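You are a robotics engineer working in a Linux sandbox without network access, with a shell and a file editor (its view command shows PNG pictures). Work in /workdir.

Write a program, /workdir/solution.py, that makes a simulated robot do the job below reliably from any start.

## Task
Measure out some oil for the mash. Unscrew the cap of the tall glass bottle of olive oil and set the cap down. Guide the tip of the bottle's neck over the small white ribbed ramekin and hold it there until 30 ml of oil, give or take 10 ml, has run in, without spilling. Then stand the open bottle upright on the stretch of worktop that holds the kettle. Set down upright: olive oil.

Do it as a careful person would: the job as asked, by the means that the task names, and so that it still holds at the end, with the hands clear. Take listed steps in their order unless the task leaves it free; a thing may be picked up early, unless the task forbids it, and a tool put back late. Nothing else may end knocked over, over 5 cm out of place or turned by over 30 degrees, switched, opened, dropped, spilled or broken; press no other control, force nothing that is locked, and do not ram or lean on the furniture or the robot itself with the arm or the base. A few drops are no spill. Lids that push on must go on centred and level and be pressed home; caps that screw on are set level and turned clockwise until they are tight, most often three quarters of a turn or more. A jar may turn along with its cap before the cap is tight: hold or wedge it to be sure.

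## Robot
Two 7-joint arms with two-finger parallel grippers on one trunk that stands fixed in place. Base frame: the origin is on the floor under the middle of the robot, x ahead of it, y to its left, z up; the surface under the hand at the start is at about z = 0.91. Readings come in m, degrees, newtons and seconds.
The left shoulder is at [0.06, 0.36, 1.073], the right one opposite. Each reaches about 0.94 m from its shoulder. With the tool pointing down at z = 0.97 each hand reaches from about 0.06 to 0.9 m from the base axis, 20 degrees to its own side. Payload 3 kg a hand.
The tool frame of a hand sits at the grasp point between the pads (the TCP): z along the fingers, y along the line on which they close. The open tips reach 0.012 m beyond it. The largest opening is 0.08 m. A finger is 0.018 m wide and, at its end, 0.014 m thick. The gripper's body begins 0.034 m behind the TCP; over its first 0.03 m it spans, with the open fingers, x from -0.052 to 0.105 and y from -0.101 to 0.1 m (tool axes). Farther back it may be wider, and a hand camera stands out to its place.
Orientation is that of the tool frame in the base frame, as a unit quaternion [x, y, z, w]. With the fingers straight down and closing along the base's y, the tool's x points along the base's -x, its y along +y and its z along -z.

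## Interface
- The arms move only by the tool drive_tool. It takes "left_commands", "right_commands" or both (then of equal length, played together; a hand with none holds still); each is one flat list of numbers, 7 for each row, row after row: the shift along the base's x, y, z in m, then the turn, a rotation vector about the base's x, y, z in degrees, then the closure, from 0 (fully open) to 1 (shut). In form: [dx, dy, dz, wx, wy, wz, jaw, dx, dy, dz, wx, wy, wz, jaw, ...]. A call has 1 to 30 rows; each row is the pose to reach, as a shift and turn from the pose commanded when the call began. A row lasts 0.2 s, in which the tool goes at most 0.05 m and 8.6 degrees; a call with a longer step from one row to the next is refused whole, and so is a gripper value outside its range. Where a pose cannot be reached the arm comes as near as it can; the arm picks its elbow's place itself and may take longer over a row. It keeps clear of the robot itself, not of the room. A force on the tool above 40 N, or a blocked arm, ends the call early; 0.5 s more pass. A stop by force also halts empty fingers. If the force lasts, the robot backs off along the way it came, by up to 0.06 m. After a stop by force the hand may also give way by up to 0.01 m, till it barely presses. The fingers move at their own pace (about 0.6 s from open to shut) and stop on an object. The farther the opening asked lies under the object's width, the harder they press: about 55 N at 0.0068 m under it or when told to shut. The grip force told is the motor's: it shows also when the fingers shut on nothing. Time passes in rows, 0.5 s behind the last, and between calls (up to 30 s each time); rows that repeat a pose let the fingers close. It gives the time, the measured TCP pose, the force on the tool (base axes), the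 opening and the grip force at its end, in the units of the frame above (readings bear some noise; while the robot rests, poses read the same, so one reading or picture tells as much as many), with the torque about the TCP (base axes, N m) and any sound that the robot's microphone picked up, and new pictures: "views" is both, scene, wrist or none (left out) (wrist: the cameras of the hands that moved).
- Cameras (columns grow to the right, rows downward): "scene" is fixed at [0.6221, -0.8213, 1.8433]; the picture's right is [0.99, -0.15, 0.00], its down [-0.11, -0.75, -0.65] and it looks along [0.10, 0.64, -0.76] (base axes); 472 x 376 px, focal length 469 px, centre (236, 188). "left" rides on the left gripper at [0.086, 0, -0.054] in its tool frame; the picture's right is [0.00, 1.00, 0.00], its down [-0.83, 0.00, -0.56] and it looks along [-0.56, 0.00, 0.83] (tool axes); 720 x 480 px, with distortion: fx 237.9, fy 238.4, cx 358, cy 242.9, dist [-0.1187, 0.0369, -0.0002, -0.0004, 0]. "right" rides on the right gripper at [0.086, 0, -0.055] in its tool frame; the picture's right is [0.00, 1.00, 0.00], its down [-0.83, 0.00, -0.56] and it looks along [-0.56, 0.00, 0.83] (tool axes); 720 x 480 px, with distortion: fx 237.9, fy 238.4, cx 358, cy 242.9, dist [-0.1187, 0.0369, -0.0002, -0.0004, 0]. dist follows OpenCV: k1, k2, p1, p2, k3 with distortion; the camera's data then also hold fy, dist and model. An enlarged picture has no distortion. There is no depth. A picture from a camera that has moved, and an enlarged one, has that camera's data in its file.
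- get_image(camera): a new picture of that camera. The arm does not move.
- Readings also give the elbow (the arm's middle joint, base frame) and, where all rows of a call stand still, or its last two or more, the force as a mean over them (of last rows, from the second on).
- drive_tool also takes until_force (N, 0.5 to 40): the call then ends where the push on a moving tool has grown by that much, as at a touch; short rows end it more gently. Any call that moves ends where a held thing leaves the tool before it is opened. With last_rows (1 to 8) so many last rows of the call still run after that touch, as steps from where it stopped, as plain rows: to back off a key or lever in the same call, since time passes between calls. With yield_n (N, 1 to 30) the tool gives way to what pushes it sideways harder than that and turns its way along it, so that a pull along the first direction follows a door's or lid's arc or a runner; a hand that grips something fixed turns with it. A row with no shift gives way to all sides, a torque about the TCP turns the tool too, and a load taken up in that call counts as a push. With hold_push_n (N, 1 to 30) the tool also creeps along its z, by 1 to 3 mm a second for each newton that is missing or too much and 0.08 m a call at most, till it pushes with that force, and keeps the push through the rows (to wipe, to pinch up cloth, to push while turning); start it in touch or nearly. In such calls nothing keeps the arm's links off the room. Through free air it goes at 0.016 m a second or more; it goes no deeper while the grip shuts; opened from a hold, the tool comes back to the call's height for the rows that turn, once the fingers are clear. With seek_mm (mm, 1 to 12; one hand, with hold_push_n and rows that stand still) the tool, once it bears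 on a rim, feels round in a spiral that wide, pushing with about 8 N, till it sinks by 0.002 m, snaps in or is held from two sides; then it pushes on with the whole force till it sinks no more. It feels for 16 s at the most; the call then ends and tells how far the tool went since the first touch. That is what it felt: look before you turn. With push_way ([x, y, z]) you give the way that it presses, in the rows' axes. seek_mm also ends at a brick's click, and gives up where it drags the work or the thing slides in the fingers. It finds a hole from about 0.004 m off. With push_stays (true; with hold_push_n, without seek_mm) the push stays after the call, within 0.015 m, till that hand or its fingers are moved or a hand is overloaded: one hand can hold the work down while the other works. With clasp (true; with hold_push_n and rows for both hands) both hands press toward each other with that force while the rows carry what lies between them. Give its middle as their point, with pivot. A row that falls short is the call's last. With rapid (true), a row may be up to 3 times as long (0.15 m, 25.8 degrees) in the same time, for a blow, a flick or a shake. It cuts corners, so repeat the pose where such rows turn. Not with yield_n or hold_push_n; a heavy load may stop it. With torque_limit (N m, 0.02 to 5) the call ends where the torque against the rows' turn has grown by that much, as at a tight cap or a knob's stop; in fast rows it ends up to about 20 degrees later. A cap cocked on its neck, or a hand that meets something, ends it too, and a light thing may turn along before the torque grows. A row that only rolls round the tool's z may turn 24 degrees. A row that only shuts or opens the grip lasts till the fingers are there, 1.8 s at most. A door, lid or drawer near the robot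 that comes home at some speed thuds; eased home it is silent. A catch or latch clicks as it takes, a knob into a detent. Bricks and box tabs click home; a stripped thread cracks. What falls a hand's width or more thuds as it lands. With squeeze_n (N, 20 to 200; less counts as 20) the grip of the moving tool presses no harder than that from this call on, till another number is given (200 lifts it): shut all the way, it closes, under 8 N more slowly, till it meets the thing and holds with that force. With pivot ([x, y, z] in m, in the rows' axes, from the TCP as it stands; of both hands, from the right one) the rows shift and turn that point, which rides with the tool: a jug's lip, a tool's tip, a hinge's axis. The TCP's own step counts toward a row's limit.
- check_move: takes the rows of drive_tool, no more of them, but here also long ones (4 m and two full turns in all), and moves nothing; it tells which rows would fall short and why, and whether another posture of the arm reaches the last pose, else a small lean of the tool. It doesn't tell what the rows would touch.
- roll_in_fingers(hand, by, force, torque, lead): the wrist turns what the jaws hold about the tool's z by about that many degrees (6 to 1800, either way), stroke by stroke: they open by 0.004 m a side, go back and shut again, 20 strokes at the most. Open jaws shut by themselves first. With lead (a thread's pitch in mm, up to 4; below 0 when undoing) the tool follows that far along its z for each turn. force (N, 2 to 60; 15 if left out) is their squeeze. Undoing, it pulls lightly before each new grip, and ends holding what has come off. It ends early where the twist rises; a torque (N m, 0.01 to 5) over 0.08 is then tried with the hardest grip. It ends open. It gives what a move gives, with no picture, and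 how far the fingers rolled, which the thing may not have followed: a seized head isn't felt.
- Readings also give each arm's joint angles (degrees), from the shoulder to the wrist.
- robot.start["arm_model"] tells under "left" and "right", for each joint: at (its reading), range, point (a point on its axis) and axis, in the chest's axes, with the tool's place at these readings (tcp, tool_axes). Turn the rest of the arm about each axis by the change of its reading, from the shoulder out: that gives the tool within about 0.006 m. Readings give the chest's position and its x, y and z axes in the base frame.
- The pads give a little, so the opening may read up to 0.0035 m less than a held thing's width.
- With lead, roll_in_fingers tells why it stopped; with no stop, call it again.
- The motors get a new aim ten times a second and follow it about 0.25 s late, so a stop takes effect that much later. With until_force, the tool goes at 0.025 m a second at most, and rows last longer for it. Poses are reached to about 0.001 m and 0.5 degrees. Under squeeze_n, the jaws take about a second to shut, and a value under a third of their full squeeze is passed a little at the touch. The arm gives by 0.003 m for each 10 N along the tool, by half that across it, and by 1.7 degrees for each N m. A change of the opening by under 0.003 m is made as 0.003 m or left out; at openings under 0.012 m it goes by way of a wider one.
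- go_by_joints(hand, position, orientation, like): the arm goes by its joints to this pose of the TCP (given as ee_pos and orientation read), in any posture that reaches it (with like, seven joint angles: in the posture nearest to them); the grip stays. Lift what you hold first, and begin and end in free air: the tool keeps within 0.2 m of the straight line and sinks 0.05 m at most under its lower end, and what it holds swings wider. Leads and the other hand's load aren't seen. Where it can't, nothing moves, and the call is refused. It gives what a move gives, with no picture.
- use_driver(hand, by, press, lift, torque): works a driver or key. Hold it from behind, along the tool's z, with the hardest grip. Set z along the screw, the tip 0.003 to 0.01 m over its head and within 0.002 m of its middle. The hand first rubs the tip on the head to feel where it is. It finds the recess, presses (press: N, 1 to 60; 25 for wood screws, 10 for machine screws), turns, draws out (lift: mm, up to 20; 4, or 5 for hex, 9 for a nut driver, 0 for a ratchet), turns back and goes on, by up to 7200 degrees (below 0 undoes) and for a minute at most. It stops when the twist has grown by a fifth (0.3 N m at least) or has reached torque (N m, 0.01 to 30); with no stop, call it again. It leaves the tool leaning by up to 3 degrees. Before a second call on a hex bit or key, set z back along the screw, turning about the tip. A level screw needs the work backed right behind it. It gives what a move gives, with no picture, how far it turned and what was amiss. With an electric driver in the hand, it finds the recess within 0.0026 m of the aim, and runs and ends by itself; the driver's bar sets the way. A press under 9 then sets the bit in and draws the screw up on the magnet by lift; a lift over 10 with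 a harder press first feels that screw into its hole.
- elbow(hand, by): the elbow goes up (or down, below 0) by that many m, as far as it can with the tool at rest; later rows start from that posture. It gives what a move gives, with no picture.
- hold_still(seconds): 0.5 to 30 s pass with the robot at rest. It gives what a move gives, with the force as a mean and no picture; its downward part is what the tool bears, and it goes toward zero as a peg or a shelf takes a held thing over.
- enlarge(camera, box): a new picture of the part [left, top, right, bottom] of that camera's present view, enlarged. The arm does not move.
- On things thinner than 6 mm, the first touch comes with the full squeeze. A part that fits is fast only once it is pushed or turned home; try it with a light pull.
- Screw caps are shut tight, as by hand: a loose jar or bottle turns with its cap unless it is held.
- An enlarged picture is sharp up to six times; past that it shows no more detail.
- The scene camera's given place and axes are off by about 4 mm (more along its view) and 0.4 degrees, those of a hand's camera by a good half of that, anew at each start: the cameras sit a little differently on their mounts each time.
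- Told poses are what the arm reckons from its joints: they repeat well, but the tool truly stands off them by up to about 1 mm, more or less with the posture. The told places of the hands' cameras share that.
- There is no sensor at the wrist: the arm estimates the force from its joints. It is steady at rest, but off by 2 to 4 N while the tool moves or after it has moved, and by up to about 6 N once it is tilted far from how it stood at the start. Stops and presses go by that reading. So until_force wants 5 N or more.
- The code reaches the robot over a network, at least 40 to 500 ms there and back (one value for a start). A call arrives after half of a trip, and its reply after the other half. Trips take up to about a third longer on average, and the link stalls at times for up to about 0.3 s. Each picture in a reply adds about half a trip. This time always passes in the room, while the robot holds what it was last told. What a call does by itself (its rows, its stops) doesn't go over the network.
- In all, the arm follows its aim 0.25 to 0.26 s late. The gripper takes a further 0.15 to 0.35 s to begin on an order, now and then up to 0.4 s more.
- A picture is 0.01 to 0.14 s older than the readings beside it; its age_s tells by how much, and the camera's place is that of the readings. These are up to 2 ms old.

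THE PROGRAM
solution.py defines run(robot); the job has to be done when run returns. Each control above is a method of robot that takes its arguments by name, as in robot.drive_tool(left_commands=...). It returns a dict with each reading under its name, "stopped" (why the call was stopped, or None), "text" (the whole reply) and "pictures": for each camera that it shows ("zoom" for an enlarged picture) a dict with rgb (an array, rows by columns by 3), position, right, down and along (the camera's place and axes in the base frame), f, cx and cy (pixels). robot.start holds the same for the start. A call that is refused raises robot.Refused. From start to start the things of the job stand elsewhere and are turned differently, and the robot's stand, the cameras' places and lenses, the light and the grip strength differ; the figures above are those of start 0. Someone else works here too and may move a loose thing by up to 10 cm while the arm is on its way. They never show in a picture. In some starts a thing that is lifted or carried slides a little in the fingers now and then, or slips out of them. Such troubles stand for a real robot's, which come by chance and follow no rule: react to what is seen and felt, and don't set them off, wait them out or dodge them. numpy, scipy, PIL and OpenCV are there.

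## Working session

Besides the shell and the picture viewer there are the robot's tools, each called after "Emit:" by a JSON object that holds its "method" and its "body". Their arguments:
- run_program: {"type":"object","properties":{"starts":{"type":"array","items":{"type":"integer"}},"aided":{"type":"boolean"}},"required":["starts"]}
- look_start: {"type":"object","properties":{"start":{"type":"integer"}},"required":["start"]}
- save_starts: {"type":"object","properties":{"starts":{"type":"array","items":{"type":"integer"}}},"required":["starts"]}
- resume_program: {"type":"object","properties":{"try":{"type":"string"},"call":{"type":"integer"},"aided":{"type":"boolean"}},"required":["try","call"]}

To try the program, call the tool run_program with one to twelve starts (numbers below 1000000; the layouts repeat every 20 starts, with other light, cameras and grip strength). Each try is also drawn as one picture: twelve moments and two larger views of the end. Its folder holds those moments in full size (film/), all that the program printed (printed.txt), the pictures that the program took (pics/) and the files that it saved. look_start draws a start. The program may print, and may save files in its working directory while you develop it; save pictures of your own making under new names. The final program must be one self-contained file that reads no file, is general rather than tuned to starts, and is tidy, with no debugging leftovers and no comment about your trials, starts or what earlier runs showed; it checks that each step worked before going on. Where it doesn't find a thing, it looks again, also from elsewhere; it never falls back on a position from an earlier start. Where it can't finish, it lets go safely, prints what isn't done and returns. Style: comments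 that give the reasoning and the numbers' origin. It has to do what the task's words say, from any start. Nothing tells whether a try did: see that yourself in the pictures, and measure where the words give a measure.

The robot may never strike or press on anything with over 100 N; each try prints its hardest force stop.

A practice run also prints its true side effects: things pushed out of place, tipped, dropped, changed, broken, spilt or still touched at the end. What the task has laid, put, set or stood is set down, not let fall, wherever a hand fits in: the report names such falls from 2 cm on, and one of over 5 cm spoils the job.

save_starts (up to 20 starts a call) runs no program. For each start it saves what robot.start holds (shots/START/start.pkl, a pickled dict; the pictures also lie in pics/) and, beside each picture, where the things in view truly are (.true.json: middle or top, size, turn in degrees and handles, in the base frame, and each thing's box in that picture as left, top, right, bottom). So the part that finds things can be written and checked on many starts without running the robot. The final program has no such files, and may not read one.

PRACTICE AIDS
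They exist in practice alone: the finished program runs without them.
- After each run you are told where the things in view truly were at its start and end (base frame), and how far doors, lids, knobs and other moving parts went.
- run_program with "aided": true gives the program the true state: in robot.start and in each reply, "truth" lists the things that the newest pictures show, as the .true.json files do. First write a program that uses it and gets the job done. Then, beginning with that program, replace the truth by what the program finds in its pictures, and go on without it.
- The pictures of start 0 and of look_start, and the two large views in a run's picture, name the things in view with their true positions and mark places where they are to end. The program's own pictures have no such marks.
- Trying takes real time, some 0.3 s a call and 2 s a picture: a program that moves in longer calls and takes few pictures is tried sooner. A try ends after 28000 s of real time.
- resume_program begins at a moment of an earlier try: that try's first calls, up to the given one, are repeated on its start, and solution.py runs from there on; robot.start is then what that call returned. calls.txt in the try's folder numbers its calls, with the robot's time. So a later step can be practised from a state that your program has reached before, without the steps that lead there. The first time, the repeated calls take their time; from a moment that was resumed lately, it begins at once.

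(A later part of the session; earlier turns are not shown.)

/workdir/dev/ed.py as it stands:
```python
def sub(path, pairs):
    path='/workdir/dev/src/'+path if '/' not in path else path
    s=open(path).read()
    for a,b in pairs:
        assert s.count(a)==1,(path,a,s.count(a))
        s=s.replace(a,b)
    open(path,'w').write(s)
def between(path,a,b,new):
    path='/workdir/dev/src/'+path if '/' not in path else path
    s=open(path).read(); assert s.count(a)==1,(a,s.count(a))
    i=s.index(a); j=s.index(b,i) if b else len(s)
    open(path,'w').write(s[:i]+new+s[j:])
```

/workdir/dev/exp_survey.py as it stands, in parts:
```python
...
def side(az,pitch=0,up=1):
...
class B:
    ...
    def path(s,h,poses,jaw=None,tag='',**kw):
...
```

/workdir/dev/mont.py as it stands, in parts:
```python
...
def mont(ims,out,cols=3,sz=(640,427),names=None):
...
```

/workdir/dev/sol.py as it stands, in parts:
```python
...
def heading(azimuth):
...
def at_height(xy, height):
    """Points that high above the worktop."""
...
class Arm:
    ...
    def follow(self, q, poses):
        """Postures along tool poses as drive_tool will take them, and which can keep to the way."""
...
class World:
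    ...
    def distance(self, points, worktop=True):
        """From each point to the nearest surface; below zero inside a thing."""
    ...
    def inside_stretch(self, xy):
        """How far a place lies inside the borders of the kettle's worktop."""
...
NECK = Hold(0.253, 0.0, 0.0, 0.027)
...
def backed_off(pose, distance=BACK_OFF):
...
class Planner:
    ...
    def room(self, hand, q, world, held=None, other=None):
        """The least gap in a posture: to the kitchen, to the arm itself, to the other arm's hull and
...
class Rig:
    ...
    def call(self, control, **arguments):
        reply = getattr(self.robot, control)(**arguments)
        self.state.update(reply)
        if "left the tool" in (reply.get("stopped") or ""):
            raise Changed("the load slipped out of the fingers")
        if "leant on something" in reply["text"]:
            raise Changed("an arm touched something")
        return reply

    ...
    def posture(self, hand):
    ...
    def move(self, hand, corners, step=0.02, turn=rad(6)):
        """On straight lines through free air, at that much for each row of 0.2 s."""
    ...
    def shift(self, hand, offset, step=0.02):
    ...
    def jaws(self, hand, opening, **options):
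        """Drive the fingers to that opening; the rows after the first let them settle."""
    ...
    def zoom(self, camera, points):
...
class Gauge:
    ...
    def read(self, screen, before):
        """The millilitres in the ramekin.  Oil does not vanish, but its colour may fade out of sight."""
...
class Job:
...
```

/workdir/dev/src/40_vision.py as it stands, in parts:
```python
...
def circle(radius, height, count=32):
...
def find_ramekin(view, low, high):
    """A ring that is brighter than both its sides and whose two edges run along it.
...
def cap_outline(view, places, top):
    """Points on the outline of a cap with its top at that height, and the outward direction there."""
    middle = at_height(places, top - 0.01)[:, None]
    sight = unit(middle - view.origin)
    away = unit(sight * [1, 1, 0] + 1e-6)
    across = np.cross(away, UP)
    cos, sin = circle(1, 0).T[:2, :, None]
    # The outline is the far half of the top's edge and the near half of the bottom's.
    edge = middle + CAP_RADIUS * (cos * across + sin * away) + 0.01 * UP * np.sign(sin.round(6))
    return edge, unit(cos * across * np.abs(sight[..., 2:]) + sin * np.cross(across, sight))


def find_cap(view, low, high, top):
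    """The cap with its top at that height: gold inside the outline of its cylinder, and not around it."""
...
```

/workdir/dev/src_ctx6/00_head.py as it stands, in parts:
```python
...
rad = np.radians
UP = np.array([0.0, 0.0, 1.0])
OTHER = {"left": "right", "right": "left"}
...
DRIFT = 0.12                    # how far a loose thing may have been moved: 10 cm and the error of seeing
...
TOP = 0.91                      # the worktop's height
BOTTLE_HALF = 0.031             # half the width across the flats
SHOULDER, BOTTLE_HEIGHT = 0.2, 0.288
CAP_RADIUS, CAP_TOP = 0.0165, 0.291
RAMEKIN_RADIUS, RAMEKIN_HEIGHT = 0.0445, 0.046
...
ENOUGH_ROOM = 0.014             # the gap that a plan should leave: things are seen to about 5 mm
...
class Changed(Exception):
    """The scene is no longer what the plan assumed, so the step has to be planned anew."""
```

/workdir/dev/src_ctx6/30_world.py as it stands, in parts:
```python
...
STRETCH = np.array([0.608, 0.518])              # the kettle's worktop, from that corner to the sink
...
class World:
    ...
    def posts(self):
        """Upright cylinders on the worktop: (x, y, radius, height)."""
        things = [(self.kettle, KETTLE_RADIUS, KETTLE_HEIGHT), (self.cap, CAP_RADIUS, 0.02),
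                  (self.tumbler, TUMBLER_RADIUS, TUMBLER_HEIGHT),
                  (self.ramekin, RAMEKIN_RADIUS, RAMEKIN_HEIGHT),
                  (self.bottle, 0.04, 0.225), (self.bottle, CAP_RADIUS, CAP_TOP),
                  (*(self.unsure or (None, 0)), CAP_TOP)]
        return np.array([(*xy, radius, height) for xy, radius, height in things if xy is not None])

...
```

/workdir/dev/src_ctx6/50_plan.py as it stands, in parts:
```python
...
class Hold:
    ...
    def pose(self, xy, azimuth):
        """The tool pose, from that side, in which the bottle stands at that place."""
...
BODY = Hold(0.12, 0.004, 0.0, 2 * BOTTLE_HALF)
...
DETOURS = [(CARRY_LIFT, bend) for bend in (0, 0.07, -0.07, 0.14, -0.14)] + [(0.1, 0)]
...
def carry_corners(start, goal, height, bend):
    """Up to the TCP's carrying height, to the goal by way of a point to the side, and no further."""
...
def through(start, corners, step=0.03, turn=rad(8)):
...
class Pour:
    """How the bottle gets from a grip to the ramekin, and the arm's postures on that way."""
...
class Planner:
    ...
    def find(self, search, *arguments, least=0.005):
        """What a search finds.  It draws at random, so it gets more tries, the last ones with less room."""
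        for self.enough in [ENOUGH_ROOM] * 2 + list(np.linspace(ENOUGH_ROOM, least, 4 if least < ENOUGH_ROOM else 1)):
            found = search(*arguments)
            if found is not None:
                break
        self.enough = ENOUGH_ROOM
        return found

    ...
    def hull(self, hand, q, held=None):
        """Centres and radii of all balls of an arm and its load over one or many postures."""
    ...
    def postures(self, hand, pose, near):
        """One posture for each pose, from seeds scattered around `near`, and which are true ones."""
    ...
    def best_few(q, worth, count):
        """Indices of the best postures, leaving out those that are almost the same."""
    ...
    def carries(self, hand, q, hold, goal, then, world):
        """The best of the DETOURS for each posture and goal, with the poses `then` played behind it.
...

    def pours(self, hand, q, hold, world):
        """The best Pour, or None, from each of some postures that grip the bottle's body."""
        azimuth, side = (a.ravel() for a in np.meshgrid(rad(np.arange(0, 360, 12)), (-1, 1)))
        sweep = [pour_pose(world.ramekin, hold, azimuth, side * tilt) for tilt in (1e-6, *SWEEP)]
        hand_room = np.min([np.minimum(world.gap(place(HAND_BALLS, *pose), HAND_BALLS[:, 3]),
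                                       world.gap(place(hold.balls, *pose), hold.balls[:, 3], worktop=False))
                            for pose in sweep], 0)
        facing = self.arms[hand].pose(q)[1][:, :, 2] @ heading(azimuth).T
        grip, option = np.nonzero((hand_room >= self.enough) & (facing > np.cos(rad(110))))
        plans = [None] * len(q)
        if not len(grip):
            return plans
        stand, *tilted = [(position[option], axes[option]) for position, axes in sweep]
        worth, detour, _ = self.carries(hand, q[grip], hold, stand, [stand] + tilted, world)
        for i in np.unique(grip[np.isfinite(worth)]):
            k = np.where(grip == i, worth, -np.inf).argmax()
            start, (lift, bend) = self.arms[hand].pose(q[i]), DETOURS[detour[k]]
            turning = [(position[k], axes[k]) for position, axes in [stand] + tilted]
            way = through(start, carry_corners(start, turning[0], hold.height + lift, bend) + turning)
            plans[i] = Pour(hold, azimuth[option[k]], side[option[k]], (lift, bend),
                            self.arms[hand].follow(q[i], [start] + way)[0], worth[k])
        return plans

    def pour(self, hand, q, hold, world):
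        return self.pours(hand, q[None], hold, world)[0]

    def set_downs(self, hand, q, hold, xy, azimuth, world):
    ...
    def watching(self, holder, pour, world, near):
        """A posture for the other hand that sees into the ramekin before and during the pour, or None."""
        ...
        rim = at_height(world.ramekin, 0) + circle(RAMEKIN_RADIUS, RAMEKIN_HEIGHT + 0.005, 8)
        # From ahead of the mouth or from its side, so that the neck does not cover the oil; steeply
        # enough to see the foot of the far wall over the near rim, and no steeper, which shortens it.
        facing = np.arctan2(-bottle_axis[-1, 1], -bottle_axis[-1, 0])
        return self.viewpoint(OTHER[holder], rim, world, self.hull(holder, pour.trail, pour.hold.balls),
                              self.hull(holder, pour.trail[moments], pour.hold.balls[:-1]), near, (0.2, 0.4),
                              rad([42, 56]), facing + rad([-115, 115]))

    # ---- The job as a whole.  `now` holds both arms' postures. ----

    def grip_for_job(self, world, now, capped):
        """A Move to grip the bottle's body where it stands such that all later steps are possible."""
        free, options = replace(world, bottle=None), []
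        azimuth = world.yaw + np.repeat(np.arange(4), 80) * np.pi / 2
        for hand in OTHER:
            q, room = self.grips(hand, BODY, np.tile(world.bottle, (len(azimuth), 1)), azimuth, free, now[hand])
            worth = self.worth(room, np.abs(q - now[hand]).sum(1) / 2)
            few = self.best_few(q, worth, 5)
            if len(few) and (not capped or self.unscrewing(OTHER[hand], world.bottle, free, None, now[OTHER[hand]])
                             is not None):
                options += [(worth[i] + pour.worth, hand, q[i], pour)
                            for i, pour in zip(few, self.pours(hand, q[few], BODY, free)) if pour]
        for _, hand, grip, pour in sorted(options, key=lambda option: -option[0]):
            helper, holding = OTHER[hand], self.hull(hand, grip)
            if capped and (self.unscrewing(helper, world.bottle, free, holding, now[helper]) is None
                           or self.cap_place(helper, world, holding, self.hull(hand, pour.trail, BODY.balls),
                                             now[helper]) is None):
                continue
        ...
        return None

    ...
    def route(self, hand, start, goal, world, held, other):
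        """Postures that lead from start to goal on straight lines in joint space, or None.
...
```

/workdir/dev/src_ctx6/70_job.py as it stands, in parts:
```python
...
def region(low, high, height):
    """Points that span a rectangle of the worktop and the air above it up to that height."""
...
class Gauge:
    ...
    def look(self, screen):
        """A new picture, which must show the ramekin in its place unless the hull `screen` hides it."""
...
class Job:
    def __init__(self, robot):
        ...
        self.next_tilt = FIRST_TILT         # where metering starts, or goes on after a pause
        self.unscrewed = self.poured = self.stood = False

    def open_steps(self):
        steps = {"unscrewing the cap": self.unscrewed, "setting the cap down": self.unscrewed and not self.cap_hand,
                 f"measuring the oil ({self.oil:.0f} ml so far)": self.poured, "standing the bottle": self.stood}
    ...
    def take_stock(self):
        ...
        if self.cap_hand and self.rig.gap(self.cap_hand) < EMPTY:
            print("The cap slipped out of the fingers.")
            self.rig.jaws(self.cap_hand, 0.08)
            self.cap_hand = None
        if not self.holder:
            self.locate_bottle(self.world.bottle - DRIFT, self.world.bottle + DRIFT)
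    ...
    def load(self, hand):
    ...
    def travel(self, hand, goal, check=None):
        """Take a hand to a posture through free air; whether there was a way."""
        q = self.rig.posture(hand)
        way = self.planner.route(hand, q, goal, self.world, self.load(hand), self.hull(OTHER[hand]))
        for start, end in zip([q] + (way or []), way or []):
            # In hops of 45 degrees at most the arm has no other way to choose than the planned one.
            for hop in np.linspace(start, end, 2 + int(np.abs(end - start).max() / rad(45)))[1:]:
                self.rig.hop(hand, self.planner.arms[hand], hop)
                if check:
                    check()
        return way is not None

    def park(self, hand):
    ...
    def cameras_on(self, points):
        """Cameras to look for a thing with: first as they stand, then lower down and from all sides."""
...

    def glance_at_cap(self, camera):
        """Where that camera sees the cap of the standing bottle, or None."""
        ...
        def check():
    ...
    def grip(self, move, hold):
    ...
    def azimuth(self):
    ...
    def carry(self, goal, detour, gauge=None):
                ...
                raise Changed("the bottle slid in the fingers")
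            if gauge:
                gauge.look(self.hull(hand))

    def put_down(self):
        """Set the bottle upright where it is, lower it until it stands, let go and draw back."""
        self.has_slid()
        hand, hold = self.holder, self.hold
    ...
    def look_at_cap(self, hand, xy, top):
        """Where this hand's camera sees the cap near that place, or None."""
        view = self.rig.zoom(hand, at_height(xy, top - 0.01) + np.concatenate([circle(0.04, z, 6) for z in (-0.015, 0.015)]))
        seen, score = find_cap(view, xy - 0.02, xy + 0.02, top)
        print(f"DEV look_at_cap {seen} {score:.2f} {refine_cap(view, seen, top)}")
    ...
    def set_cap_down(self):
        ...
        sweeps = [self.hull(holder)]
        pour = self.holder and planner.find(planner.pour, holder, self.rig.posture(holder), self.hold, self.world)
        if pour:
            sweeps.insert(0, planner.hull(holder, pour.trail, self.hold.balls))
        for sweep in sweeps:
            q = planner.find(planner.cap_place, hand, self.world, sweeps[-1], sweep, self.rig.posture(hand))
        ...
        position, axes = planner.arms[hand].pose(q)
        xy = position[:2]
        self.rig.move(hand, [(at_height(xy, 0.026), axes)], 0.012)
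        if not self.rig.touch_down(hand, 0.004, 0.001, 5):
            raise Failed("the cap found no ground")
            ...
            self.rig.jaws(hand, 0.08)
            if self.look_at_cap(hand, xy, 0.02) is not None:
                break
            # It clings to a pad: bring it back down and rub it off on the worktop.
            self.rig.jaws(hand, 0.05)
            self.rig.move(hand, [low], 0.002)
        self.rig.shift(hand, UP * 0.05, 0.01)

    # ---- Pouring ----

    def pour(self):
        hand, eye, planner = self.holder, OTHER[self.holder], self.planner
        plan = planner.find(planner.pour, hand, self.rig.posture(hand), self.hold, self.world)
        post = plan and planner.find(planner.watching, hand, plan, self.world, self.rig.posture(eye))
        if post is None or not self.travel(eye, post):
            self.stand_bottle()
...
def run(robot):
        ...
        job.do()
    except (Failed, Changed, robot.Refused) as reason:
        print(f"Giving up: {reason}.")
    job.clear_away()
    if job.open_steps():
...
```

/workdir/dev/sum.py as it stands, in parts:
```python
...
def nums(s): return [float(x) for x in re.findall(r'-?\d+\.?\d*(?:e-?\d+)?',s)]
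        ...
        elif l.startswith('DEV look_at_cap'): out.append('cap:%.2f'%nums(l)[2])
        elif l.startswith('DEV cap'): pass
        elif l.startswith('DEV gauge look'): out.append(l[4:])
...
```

```bash
cd /workdir; grep -v "^DEV" runs/025_start9/log.txt | awk '/^#20 /,/^#45 /' | cut -c1-130; grep -n -B3 -A3 "0.027\] 0.00" runs/030_start37/log.txt | cut -c1-150;  grep -n -B3 -A3 "0.028\] 0.31" runs/028_start19/log.txt | cut -c1-150
```

```text
#20  take_bottle/grip get_i right
#21 25.4 take_bottle/grip drive r [0.5934, 0.1484, 1.0301] F[-1.1, -1.6, 3.6] gap 0.0800 q[95, 45, -49, 98, -82, 52, -44]
#22  take_bottle/grip/confirm_bottle enlar scene
#23 27.5 take_bottle/grip drive r [0.6263, 0.1413, 1.0306] F[-1.4, 0.1, 3.0] gap 0.0800 q[90, 47, -49, 95, -83, 49, -44]
#24 29.6 take_bottle/grip/jaws drive r [0.6264, 0.1412, 1.0308] F[-1.1, -1.2, 2.5] gap 0.0614 q[90, 47, -49, 95, -83, 49, -44]
      TRUE olive oil bottle (0.632, 0.141, 1.054, 78.0, 0)
      TRUE lid (0.632, 0.141, 1.192, 78.0, 0)
#25  take_bottle/grip get_i right
#26 31.6 unscrew/travel/hop go_by l [0.6305, 0.1406, 1.2414] F[0.5, 1.2, -0.7] gap 0.0800 q[13, 10, 9, 80, -2, 89, 46] dq 2.9
      TRUE lid (0.633, 0.141, 1.192, 78.0, 0)
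#27  unscrew/look_at_cap enlar left
      TRUE lid (0.632, 0.141, 1.192, 78.0, 0)
#28 37.5 unscrew drive l [0.6303, 0.1406, 1.2407] F[0.2, 0.8, -0.4] gap 0.0800 q[3, 11, 21, 80, -4, 89, -134]
#29  unscrew/look_at_cap enlar left
#30 39.8 unscrew/jaws drive l [0.6303, 0.1405, 1.2407] F[0.1, 0.9, -0.6] gap 0.0480 q[3, 11, 21, 80, -4, 89, -133]
#31 41.7 unscrew drive l [0.6318, 0.1434, 1.1962] F[0.9, 1.4, 0.4] gap 0.0480 q[2, 10, 20, 88, -3, 82, -134]
#32 75.8 unscrew roll_ l [0.6322, 0.143, 1.2053] F[1.1, 1.0, -3.0] gap 0.0320 q[16, 10, 6, 87, -1, 84, 95] STOP it has come off it
      TRUE lid (0.632, 0.142, 1.2, 119.0, 0)
#33 77.4 unscrew/jaws drive l [0.6322, 0.143, 1.2052] F[1.1, 1.1, -3.1] gap 0.0320 q[16, 10, 6, 87, -1, 84, 95]
#34 79.5 unscrew drive l [0.6324, 0.1437, 1.2553] F[0.4, 0.5, -1.2] gap 0.0320 q[16, 11, 6, 77, -1, 92, 95]
      TRUE lid (0.632, 0.143, 1.25, 119.0, 0)
#35 81.5 set_cap_down/travel/hop go_by l [0.6391, 0.0437, 1.2919] F[1.1, -0.4, -1.7] gap 0.0320 q[14, 14, 17, 72, -3, 82, 94] dq 1
      TRUE lid (0.64, 0.042, 1.287, 109.0, 12)
#36 83.1 set_cap_down/travel/hop go_by l [0.5885, -0.0921, 0.9801] F[0.5, 0.8, -0.5] gap 0.0320 q[24, 32, 20, 88, -12, 62, 78] dq 
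      TRUE lid (0.588, -0.093, 0.975, 76.0, 1)
#37 84.7 set_cap_down drive l [0.5891, -0.092, 0.9356] F[0.8, 1.0, -0.1] gap 0.0320 q[25, 35, 20, 90, -13, 57, 79]
      TRUE lid (0.588, -0.093, 0.93, 76.0, 1)
#38 88.5 set_cap_down/touch_down drive l [0.5887, -0.0921, 0.9255] F[-0.3, 0.7, 0.2] gap 0.0320 q[25, 36, 19, 91, -14, 56, 79] STO
      TRUE lid (0.588, -0.093, 0.92, 76.0, 0)
#39 90.4 set_cap_down/jaws drive l [0.5888, -0.0921, 0.9255] F[-0.3, 0.4, -0.2] gap 0.0500 q[25, 36, 19, 91, -14, 56, 79]
#40 92.2 set_cap_down drive l [0.589, -0.092, 0.9334] F[-0.3, 0.5, -0.9] gap 0.0500 q[25, 35, 19, 90, -13, 56, 79]
#41 94.1 set_cap_down/jaws drive l [0.5889, -0.092, 0.9334] F[-0.4, 0.5, -0.9] gap 0.0800 q[25, 35, 19, 90, -13, 56, 79]
#42  set_cap_down/look_at_cap enlar left
#43 96.4 set_cap_down drive l [0.5885, -0.0921, 0.9834] F[1.6, 0.2, -1.6] gap 0.0800 q[24, 32, 20, 88, -12, 62, 78]
#44 100.2 pour/travel/hop go_by l [0.4369, -0.2177, 1.1614] F[-0.2, 1.1, -0.5] gap 0.0800 q[32, 20, 29, 85, -9, 68, 73] dq 1.8 cpu
      TRUE ramekin (0.576, -0.2, 0.933, -82.0, 0)
#45  pour/__init__ enlar left
12-DEV ramekin right [ 0.7098 -0.2137] 0.87
13-#8 12.9 take_bottle/grip/jaws drive r [0.5454, -0.2799, 1.4153] F[0.2, -0.4, -0.1] gap 0.0799 q[4, -10, 5, 81, -1, 97, 9] cpu 4.5
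14-#9  grip/guard/glance_at_cap enlar scene
15:DEV confirm scene [-0.014 -0.027] 0.00
16-#10  grip/guard/glance_at_cap enlar left
17-DEV confirm left [0.005 0.003] 0.91
18-#11 15.7 grip/travel/hop go_by r [0.5934, -0.3038, 1.3012] F[-1.3, 0.2, 0.3] gap 0.0799 q[6, -1, 10, 88, -25, 97, -9] dq 0.9
80-DEV confirm right [-0.002 -0.007] 0.84
81-#46 71.7 grip/travel/hop go_by l [0.5801, 0.0892, 1.3552] F[0.5, 0.9, 1.7] gap 0.0801 q[45, 2, -5, 83, -39, 89, 13] dq 5.3 cpu 1.7
82-#47  travel/check/glance_at_cap enlar scene
83:DEV confirm scene [-0.002 -0.028] 0.31
84-#48 74.4 grip/travel/hop go_by l [0.5737, -0.0065, 1.3245] F[1.4, -0.8, 2.7] gap 0.0801 q[51, 3, 1, 97, -72, 78, -1] dq 10.7
85-#49  travel/check/glance_at_cap enlar scene
86-DEV confirm scene [-0.003 -0.03 ] 0.94
```

```bash
cd /workdir; ls runs | tr '\n' ' '; echo; python3 dev/sum.py 025_start9 | cut -c1-300
```

```text
002_start5 003_start5 004_start5 005_start5 006_start5 007_start5 008_start5 009_start0 009_start1 009_start2 009_start3 009_start4 009_start5 009_start6 009_start7 009_start8 009_start9 010_start10 010_start11 010_start12 010_start13 010_start14 010_start15 010_start16 010_start17 010_start18 010_start19 011_start1 012_start0 012_start1 012_start5 013_start5 014_start5 015_start5 016_start5 017_start5 018_start5 019_start5 020_start5 021_start5 022_start5 023_start5 024_start0 024_start3 025_start2 025_start4 025_start6 025_start7 025_start8 025_start9 026_start1 026_start10 026_start11 026_start4 026_start5 026_start8 027_start10 027_start11 027_start12 027_start13 027_start14 027_start8 028_start13 028_start15 028_start16 028_start17 028_start18 028_start19 029_start20 029_start21 029_start22 029_start23 029_start24 029_start25 029_start26 029_start27 029_start28 029_start29 030_start26 030_start29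 030_start30 030_start31 030_start32 030_start33 030_start34 030_start35 030_start36 030_start37 
== 025_start9 cpu 5.2 conf 0.87 bot:r:0.22 bot:l:0.75 ram:r:0.92 c:8mm:0.64 bias:-1,2:0.52 cap:0.89 cap:0.60 cap:0.22 
  #44 MOVED ramekin [  0.527  -0.144   0.933 -84.      0.   ]->[  0.576  -0.2     0.933 -82.      0.   ]  gauge:0.21/0.40 
  #45 ANEW: the ramekin is no longer where it stood. ram:l:0.75 gauge:0.81/0.84 
  #52 ANEW: the bottle slid in the fingers. ram:l:0.81 c:1mm:0.54 c:0mm:0.55 bias:-1,-2:0.49 gauge:0.72/0.88 c:1mm:0.58 
  #171 Done: 27 ml of oil are in the ramekin, and the open bottle stands on the worktop.
  hold h 0.119..0.162 pitch -0..2 score>=0.31  oil |95.0° 6 12 19 24 =26.5
```

```bash
cd /workdir; ls runs/030_start30/film; python3 - <<'E'
import glob,numpy as np,cv2,sys
sys.path.insert(0,'dev')
from PIL import Image
from mont import mont
seen=set(); ims=[];names=[]
for d in sorted(glob.glob('runs/0[23][0-9]_start*'))[::-1]:
    s=int(d.split('start')[1])
    if s in seen or int(d[5:8])<24: continue
    f=sorted(glob.glob(d+'/film/*'))
    f=[x for x in f if 'end' not in x] 
    a=np.array(Image.open(f[0]).convert('RGB')).astype(float); 
    b=[np.array(Image.open(x).convert('RGB')).astype(float) for x in f if Image.open(x).size==Image.open(f[0]).size][-1]
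    seen.add(s); df=np.clip(128+2*(cv2.GaussianBlur(b,(0,0),1)-cv2.GaussianBlur(a,(0,0),1)),0,255).astype('uint8')
    h,w=df.shape[:2]; ims.append(df[int(h*.35):,int(w*.33):]); names.append(str(s))
print(len(ims)); mont(ims,'dev/a.png',7,(220,170),names)
E
```

```text
00_0s.png
01_12s.png
02_32s.png
03_76s.png
04_90s.png
05_108s.png
06_121s.png
07_144s.png
08_161s.png
09_179s.png
10_210s.png
11_233s.png
38
```

View /workdir/dev/a.png

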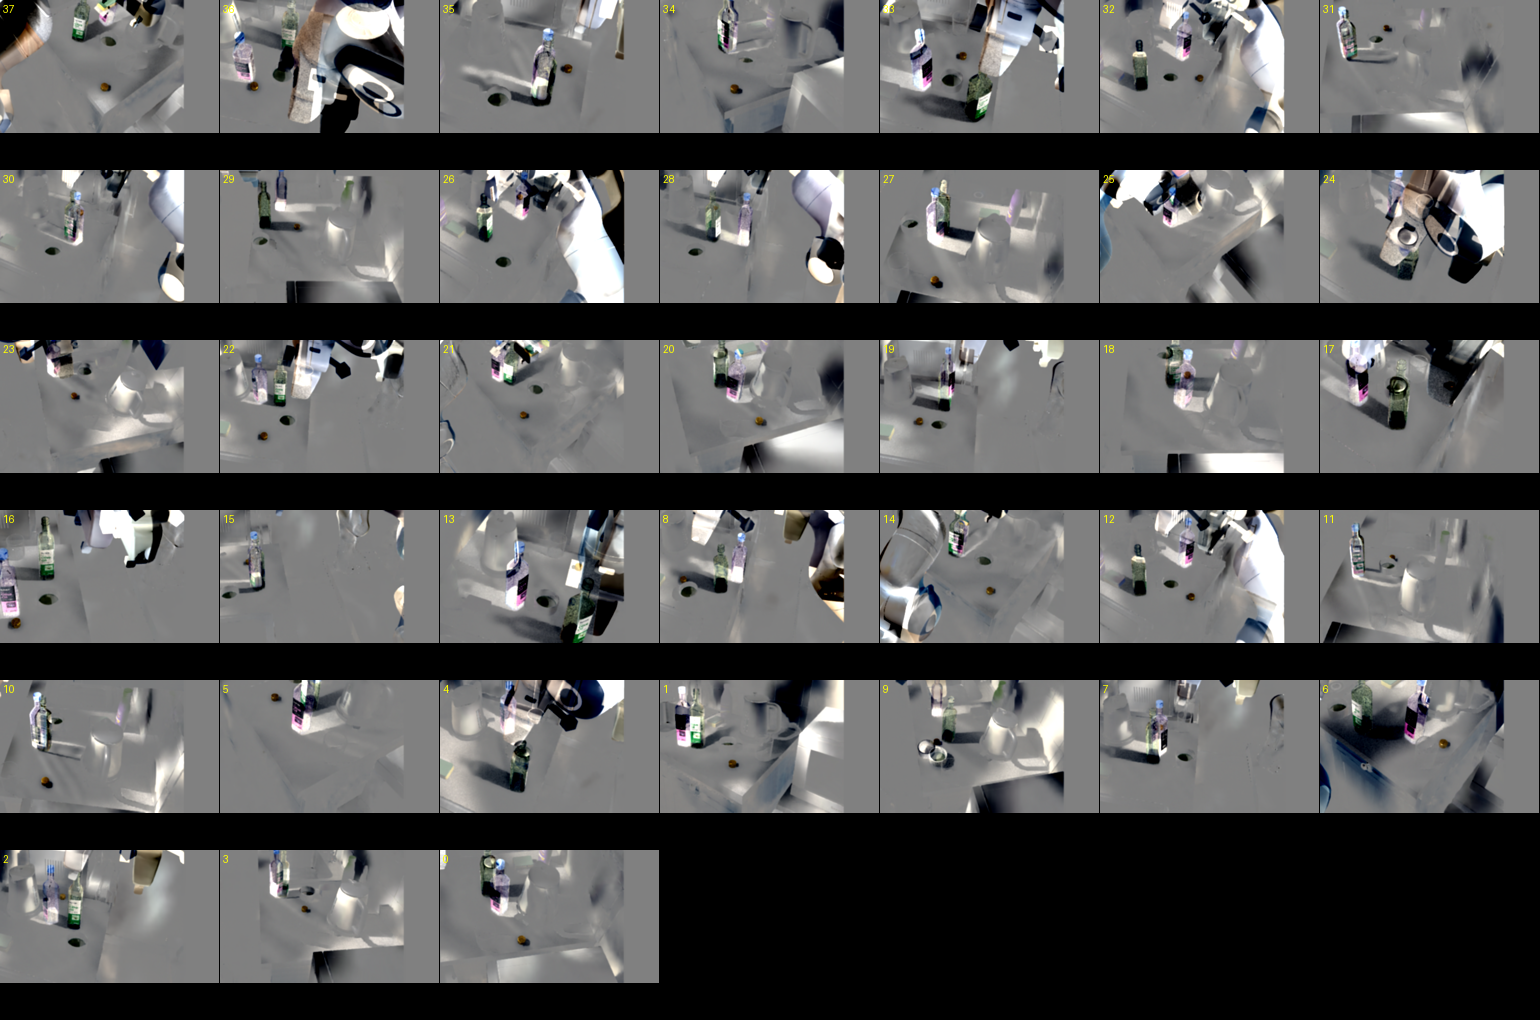

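```bash
cd /workdir; python3 - <<'E'
import glob,re,numpy as np
for d in sorted(glob.glob('runs/0[23][0-9]_start*')):
    if int(d[5:8])<24: continue
    P=[]
    for l in open(d+'/log.txt'):
        m=re.search(r'gap ([\d.]+)',l)
        if m and float(m[1])<.07: break
        if 'TRUE olive' in l: P.append(eval(l[l.index('('):])[:2])
    if P and np.ptp(P,axis=0).max()>.002: print(d,P)
print('scanned')
E
cat dev/build.sh
```

```text
scanned
#!/bin/sh
# dev build: sources + logging shim -> solution.py ; "final" leaves the shim and DEV lines out
cd /workdir; cat dev/src/*.py > dev/sol.py
if [ "$1" = final ]; then grep -v DEV dev/sol.py > solution.py; else cat dev/sol.py dev/shim.py > solution.py; fi
python3 -c "import ast;ast.parse(open('/workdir/solution.py').read())"
```

```bash
cd /workdir; python3 - <<'E'
import glob,re,numpy as np
out=[]
for d in sorted(glob.glob('runs/0[23][0-9]_start*')):
    if int(d[5:8])<24: continue
    L=open(d+'/log.txt').read().split('\n'); z=None; r=None
    for l in L:
        if 'set_cap_down/touch_down' in l: z=eval(l[l.index('['):l.index(']')+1])[2]
        if ' roll_ ' in l: r=eval(l[l.index('['):l.index(']')+1])[2]
    H=np.array([[float(x) for x in l.split()[2:5]] for l in L if l.startswith('DEV hold')] or [[0,0,0]])
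    lid=[eval(l[l.index('('):]) for l in L if 'TRUE lid' in l]
    if z: out.append('%s z%.0f off%.0f sl%.0f t%s'%(d.split('start')[1],1e3*(z-.91),1e3*(r-1.2),1e3*(H[:,0].max()-.12),lid[-1][-1]))
print(' | '.join(out))
E
```

```text
0 z17 off5 sl2 t0 | 3 z14 off4 sl8 t0 | 2 z15 off5 sl1 t0 | 4 z15 off5 sl-2 t0 | 6 z15 off6 sl2 t0 | 7 z17 off5 sl6 t0 | 8 z15 off5 sl25 t0 | 9 z15 off5 sl42 t0 | 1 z16 off5 sl1 t0 | 4 z16 off5 sl1 t0 | 5 z14 off5 sl2 t0 | 10 z17 off5 sl1 t0 | 11 z17 off5 sl4 t0 | 12 z15 off6 sl1 t0 | 13 z15 off5 sl0 t0 | 14 z15 off5 sl1 t0 | 8 z17 off5 sl38 t0 | 13 z15 off5 sl1 t0 | 15 z14 off5 sl2 t0 | 16 z15 off6 sl2 t0 | 17 z14 off4 sl1 t0 | 18 z15 off4 sl3 t0 | 19 z15 off5 sl2 t0 | 20 z17 off5 sl28 t0 | 21 z16 off5 sl1 t0 | 22 z15 off5 sl1 t0 | 23 z16 off6 sl1 t0 | 24 z15 off5 sl1 t0 | 25 z15 off5 sl1 t0 | 27 z16 off5 sl9 t0 | 28 z15 off4 sl6 t0 | 26 z13 off4 sl2 t0 | 29 z15 off5 sl1 t0 | 30 z17 off5 sl5 t0 | 31 z14 off5 sl-0 t0 | 32 z15 off5 sl1 t0 | 33 z15 off5 sl9 t0 | 34 z14 off5 sl8 t0 | 35 z15 off5 sl6 t0 | 36 z15 off4 sl2 t0 | 37 z17 off5 sl11 t0
```

```bash
cd /workdir; python3 - <<'E'
import sys; sys.path.insert(0,'dev')
from ed import *
sub('50_plan.py',[
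('''        for self.enough in [ENOUGH_ROOM] * 2 + list(np.linspace(ENOUGH_ROOM, least, 4 if least < ENOUGH_ROOM else 1)):
''','''        for self.enough in [ENOUGH_ROOM] * 2 + sorted(set(np.linspace(ENOUGH_ROOM, least, 4)), reverse=True):
'''),
('''    def pours(self, hand, q, hold, world):
        """The best Pour, or None, from each of some postures that grip the bottle's body."""''',
'''    def pours(self, hand, q, hold, world, count):
        """So many of the best Pours from each of some postures that grip the body, with that posture's index."""'''),
('''        plans = [None] * len(q)
        if not len(grip):
            return plans
        stand, *tilted = [(position[option], axes[option]) for position, axes in sweep]
        worth, detour, _ = self.carries(hand, q[grip], hold, stand, [stand] + tilted, world)
        for i in np.unique(grip[np.isfinite(worth)]):
            k = np.where(grip == i, worth, -np.inf).argmax()
            start, (lift, bend) = self.arms[hand].pose(q[i]), DETOURS[detour[k]]
            turning = [(position[k], axes[k]) for position, axes in [stand] + tilted]
            way = through(start, carry_corners(start, turning[0], hold.height + lift, bend) + turning)
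            plans[i] = Pour(hold, azimuth[option[k]], side[option[k]], (lift, bend),
                            self.arms[hand].follow(q[i], [start] + way)[0], worth[k])
        return plans

    def pour(self, hand, q, hold, world):
        return self.pours(hand, q[None], hold, world)[0]
''','''        if not len(grip):
            return
        sweep = [(position[option], axes[option]) for position, axes in sweep]
        worth, detour, last = self.carries(hand, q[grip], hold, sweep[0], sweep, world)
        for i in np.unique(grip):
            for k in self.best_few(last, np.where(grip == i, worth, -np.inf), count):
                start, (lift, bend) = self.arms[hand].pose(q[i]), DETOURS[detour[k]]
                turning = [(position[k], axes[k]) for position, axes in sweep]
                way = through(start, carry_corners(start, turning[0], hold.height + lift, bend) + turning)
                yield i, Pour(hold, azimuth[option[k]], side[option[k]], (lift, bend),
                              self.arms[hand].follow(q[i], [start] + way)[0], worth[k])
'''),
('''    # ---- The job as a whole.  `now` holds both arms' postures. ----
''','''    # ---- The job as a whole.  `now` holds both arms' postures. ----

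    def watched_pour(self, holder, hold, world, now):
        """A Pour from the present grip and the other hand's posture for watching it, or None."""
        for _, pour in self.pours(holder, now[holder][None], hold, world, 4):
            post = self.watching(holder, pour, world, now[OTHER[holder]])
            if post is not None:
                return pour, post
        return None
'''),
('''                options += [(worth[i] + pour.worth, hand, q[i], pour)
                            for i, pour in zip(few, self.pours(hand, q[few], BODY, free)) if pour]''',
'''                options += [(worth[few[i]] + pour.worth, hand, q[few[i]], pour)
                            for i, pour in self.pours(hand, q[few], BODY, free, 1)]'''),
])
sub('70_job.py',[
('''        self.unscrewed = self.poured = self.stood = False
''','''        self.unscrewed = self.cap_down = self.poured = self.stood = False
'''),
('''"setting the cap down": self.unscrewed and not self.cap_hand,''','''"setting the cap down": self.cap_down,'''),
('''            print("The cap slipped out of the fingers.")
            self.rig.jaws(self.cap_hand, 0.08)
            self.cap_hand = None
''','''            print("The cap fell instead of being set down.")
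            hand, self.cap_hand = self.cap_hand, None
            self.rig.jaws(hand, 0.08)
            self.locate_cap()
'''),
('''        q = self.rig.posture(hand)
        way = self.planner.route(hand, q, goal, self.world, self.load(hand), self.hull(OTHER[hand]))
        for start, end in zip([q] + (way or []), way or []):
            # In hops of 45 degrees at most the arm has no other way to choose than the planned one.
            for hop in np.linspace(start, end, 2 + int(np.abs(end - start).max() / rad(45)))[1:]:
                self.rig.hop(hand, self.planner.arms[hand], hop)
                if check:
                    check()
        return way is not None
''','''        q, arm = self.rig.posture(hand), self.planner.arms[hand]
        way = self.planner.route(hand, q, goal, self.world, self.load(hand), self.hull(OTHER[hand]))
        if way is None:
            return False
        # In hops of 45 degrees at most the arm has no other way to choose than the planned one.
        hops = [hop for start, end in zip([q] + way, way)
                for hop in np.linspace(start, end, 2 + int(np.abs(end - start).max() / rad(45)))[1:]]
        while hops:
            if check and self.stride_near_bottle(arm, q, hops[0]) > 0.06:
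                hops.insert(0, (q + hops[0]) / 2)
                continue
            q = hops.pop(0)
            self.rig.hop(hand, arm, q)
            if check:
                check()
        return True

    def stride_near_bottle(self, arm, start, end):
        """How far, between two postures, those parts of an arm go that the bottle could be moved up to."""
        balls = arm.balls(np.linspace(start, end, 9))
        near = ((np.linalg.norm(balls[..., :2] - self.world.bottle, axis=-1) - arm.RADII < BOTTLE_HALF + DRIFT)
                & (balls[..., 2] - arm.RADII < TOP + CAP_TOP))
        return (np.linalg.norm(balls[-1] - balls[0], axis=1) * near.any(0)).max()
'''),
('''    def glance_at_cap(self, camera):''','''    def check_ramekin(self, view):
        """The ramekin may be moved while an arm is on its way.  Arms can hide it, so only seeing it
        somewhere else counts."""
        known = self.world.ramekin
        xy, score = find_ramekin(view, known - DRIFT, known + DRIFT)
        print(f"DEV watch {np.linalg.norm(xy - known):.3f} {score:.2f}")
        if score > 0.46 and np.linalg.norm(xy - known) > 0.025:
            raise Changed("the ramekin has been moved")

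    def locate_cap(self):
        """Look for the loose cap on the worktop, so that nothing is stood on it."""
        low, high = self.world.corner, self.world.corner + STRETCH
        for camera in self.cameras_on(region(low, high, CAP_HEIGHT)):
            xy, score = find_cap(self.rig.zoom(camera, region(low, high, CAP_HEIGHT)), low, high, CAP_HEIGHT)
            print(f"DEV loose cap {camera} {xy} {score:.2f}")
            if score > 0.4:
                self.world = replace(self.world, cap=xy)
                return True
        return False

    def glance_at_cap(self, camera):'''),
('''            if gauge:
                gauge.look(self.hull(hand))
''','''            if gauge:
                gauge.look(self.hull(hand))
            else:
                xy = self.world.ramekin
                self.check_ramekin(self.rig.zoom(OTHER[hand], region(xy - 0.17, xy + 0.17, RAMEKIN_HEIGHT)))
'''),
('''        pour = self.holder and planner.find(planner.pour, holder, self.rig.posture(holder), self.hold, self.world)
        if pour:
            sweeps.insert(0, planner.hull(holder, pour.trail, self.hold.balls))
''','''        plan = self.holder and planner.find(planner.watched_pour, holder, self.hold, self.world, self.postures())
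        if plan:
            sweeps.insert(0, planner.hull(holder, plan[0].trail, self.hold.balls))
'''),
('''        xy = position[:2]
        self.rig.move(hand, [(at_height(xy, 0.026), axes)], 0.012)''','''        xy = position[:2]
        self.check_ramekin(self.rig.look(hand))
        self.rig.move(hand, [(at_height(xy, 0.026), axes)], 0.012)'''),
('''            if self.look_at_cap(hand, xy, 0.02) is not None:
                break
''','''            self.cap_down = self.look_at_cap(hand, xy, CAP_HEIGHT) is not None
            if self.cap_down:
                break
'''),
('''        self.rig.shift(hand, UP * 0.05, 0.01)
''','''        self.rig.shift(hand, UP * 0.05, 0.01)
        self.cap_down = self.cap_down or self.locate_cap()
'''),
('''        plan = planner.find(planner.pour, hand, self.rig.posture(hand), self.hold, self.world)
        post = plan and planner.find(planner.watching, hand, plan, self.world, self.rig.posture(eye))
''','''        plan, post = planner.find(planner.watched_pour, hand, self.hold, self.world, self.postures()) or (None, None)
'''),
('''    except (Failed, Changed, robot.Refused) as reason:
        print(f"Giving up: {reason}.")
''','''    except Exception as reason:     # whatever went wrong, the hands still have to let go safely
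        print(f"Giving up: {reason}.")
        import traceback; traceback.print_exc(file=__import__('sys').stdout)  # DEV
'''),
('''        view = self.rig.zoom(hand, at_height(xy, top - 0.01) + np.concatenate([circle(0.04, z, 6) for z in (-0.015, 0.015)]))
''','''        view = self.rig.zoom(hand, at_height(xy, top) + np.concatenate([circle(0.04, z, 6) for z in (-0.025, 0.005)]))
'''),
])
sub('00_head.py',[('''CAP_RADIUS, CAP_TOP = 0.0165, 0.291''','''CAP_RADIUS, CAP_HEIGHT, CAP_TOP = 0.0165, 0.02, 0.291''')])
sub('30_world.py',[('''(self.cap, CAP_RADIUS, 0.02)''','''(self.cap, CAP_RADIUS, CAP_HEIGHT)''')])
sub('40_vision.py',[('''at_height(places, top - 0.01)[:, None]''','''at_height(places, top - CAP_HEIGHT / 2)[:, None]'''),('''+ 0.01 * UP * np.sign(sin.round(6))''','''+ CAP_HEIGHT / 2 * UP * np.sign(sin.round(6))''')])
sub('/workdir/dev/sum.py',[('''        elif l.startswith('DEV cap'): pass''','''        elif l.startswith('DEV watch'): v=nums(l); out.append('w:%.0f:%.2f'%(v[0]*1e3,v[1]))
        elif l.startswith('DEV cap'): pass''')])
E
sh dev/build.sh; sed -i 's/t=time.time(); pour=P.find.*/t=time.time(); pour,post=P.find(P.watched_pour,"right",BODY,w,now) or (None,None); s="pour %s %.1f"%(pour and (np.degrees(pour.azimuth),pour.side,pour.detour,round(pour.worth,3)),time.time()-t)/; s/post=P.find(P.watching.*left.\]); //' dev/t29.py; python3 dev/t29.py
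```

```text
47 pour (np.float64(324.0), np.int64(1), (0.035, 0), np.float64(0.016)) 1.8 post [ 42 -22  -7 127  39  44   6] 1.8 route 2 1.9
47 pour (np.float64(24.000000000000004), np.int64(1), (0.035, 0), np.float64(0.008)) 2.5 post [  -2   40   58   62   -2   86 -109] 2.5 route 2 2.6
47 pour (np.float64(24.000000000000004), np.int64(1), (0.035, 0), np.float64(0.008)) 5.5 post [  43   49  -25   38   35   90 -104] 5.5 route 4 6.1
47 pour (np.float64(324.0), np.int64(1), (0.035, 0), np.float64(0.016)) 1.7 post [ 135   21 -116  107   50   80    0] 1.7 route 2 1.8
75 pour (np.float64(312.0), np.int64(-1), (0.035, -0.14), np.float64(-0.004)) 5.7 post [  26   39   10   47   30   83 -153] 5.7 route 2 5.9
75 pour (np.float64(312.0), np.int64(-1), (0.035, -0.14), np.float64(-0.004)) 1.9 post [  57   31  -29   67   34   74 -102] 1.9 route 2 2.0
75 pour (np.float64(312.0), np.int64(-1), (0.035, -0.14), np.float64(-0.004)) 1.7 post [  21   40   35   57  -18   76 -106] 1.7 route 1 1.7
75 pour (np.float64(336.0), np.int64(1), (0.035, 0), np.float64(0.018)) 2.6 post [128 -47 -62 114 -51  64  53] 2.6 route 1 2.6
```

```bash
cd /workdir; python3 - <<'E'
import sys; sys.path.insert(0,'dev')
from ed import *
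between('50_plan.py','''        """What a search finds.''','''            found = search''','''        """What a search finds.  It draws at random, so it gets several tries, the last ones with less room."""
        for self.enough in [room for room in (ENOUGH_ROOM,) * 3 + (0.011, 0.008, 0.005, 0.0) if room >= least]:
''')
E
cat > dev/inject.py <<'E'

# ======== development fault injection ========
_FAULTS = FAULTS_HERE
_carry, _hop, _survey = Job.carry, Job.check_ramekin, Job.survey
def _drop(job, hand, back):
    rig = job.rig; print('DEV INJECT drop', hand); rig.jaws(hand, 0.08)
    rig.move(hand, [backed_off(rig.pose(hand), back)], 0.01); rig.jaws(hand, 0.0)
    raise Changed("the load slipped out of the fingers")
def _carry2(self, goal, detour, gauge=None):
    key = 'neck' if self.hold is NECK else 'body'
    if key in _FAULTS:
        _FAULTS.remove(key); self.rig.shift(self.holder, UP * detour[0], 0.012); _drop(self, self.holder, 0.05)
    return _carry(self, goal, detour, gauge)
def _hop2(self, view):
    if 'cap' in _FAULTS and self.cap_hand:
        _FAULTS.remove('cap'); _drop(self, self.cap_hand, 0.005)
    return _hop(self, view)
def _survey2(self):
    _survey(self)
    if 'ramekin' in _FAULTS:
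        r = np.random.default_rng(1)
        while 1:
            xy = self.world.ramekin + heading(r.uniform(0, 6.3))[:2] * 0.09
            if replace(self.world, ramekin=None).distance(at_height(xy, 0.02), False) > 0.06 and self.world.inside_stretch(xy) > 0.06: break
        print('DEV INJECT ramekin', xy); self.world = replace(self.world, ramekin=xy)
Job.carry, Job.check_ramekin, Job.survey = _carry2, _hop2, _survey2
E
cat > dev/build.sh <<'E'
#!/bin/sh
# dev build: sources + logging shim -> solution.py ; "final" leaves the shim and DEV lines out; "inject a,b" adds faults
cd /workdir; cat dev/src/*.py > dev/sol.py
if [ "$1" = final ]; then grep -v DEV dev/sol.py > solution.py; else cat dev/sol.py dev/shim.py > solution.py; fi
if [ "$1" = inject ]; then sed "s/FAULTS_HERE/'$2'.split(',')/" dev/inject.py >> solution.py; fi
python3 -c "import ast;ast.parse(open('/workdir/solution.py').read())"
E
sh dev/build.sh inject neck,body,cap,ramekin; tail -5 solution.py
```

```text
        while 1:
            xy = self.world.ramekin + heading(r.uniform(0, 6.3))[:2] * 0.09
            if replace(self.world, ramekin=None).distance(at_height(xy, 0.02), False) > 0.06 and self.world.inside_stretch(xy) > 0.06: break
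        print('DEV INJECT ramekin', xy); self.world = replace(self.world, ramekin=xy)
Job.carry, Job.check_ramekin, Job.survey = _carry2, _hop2, _survey2
```

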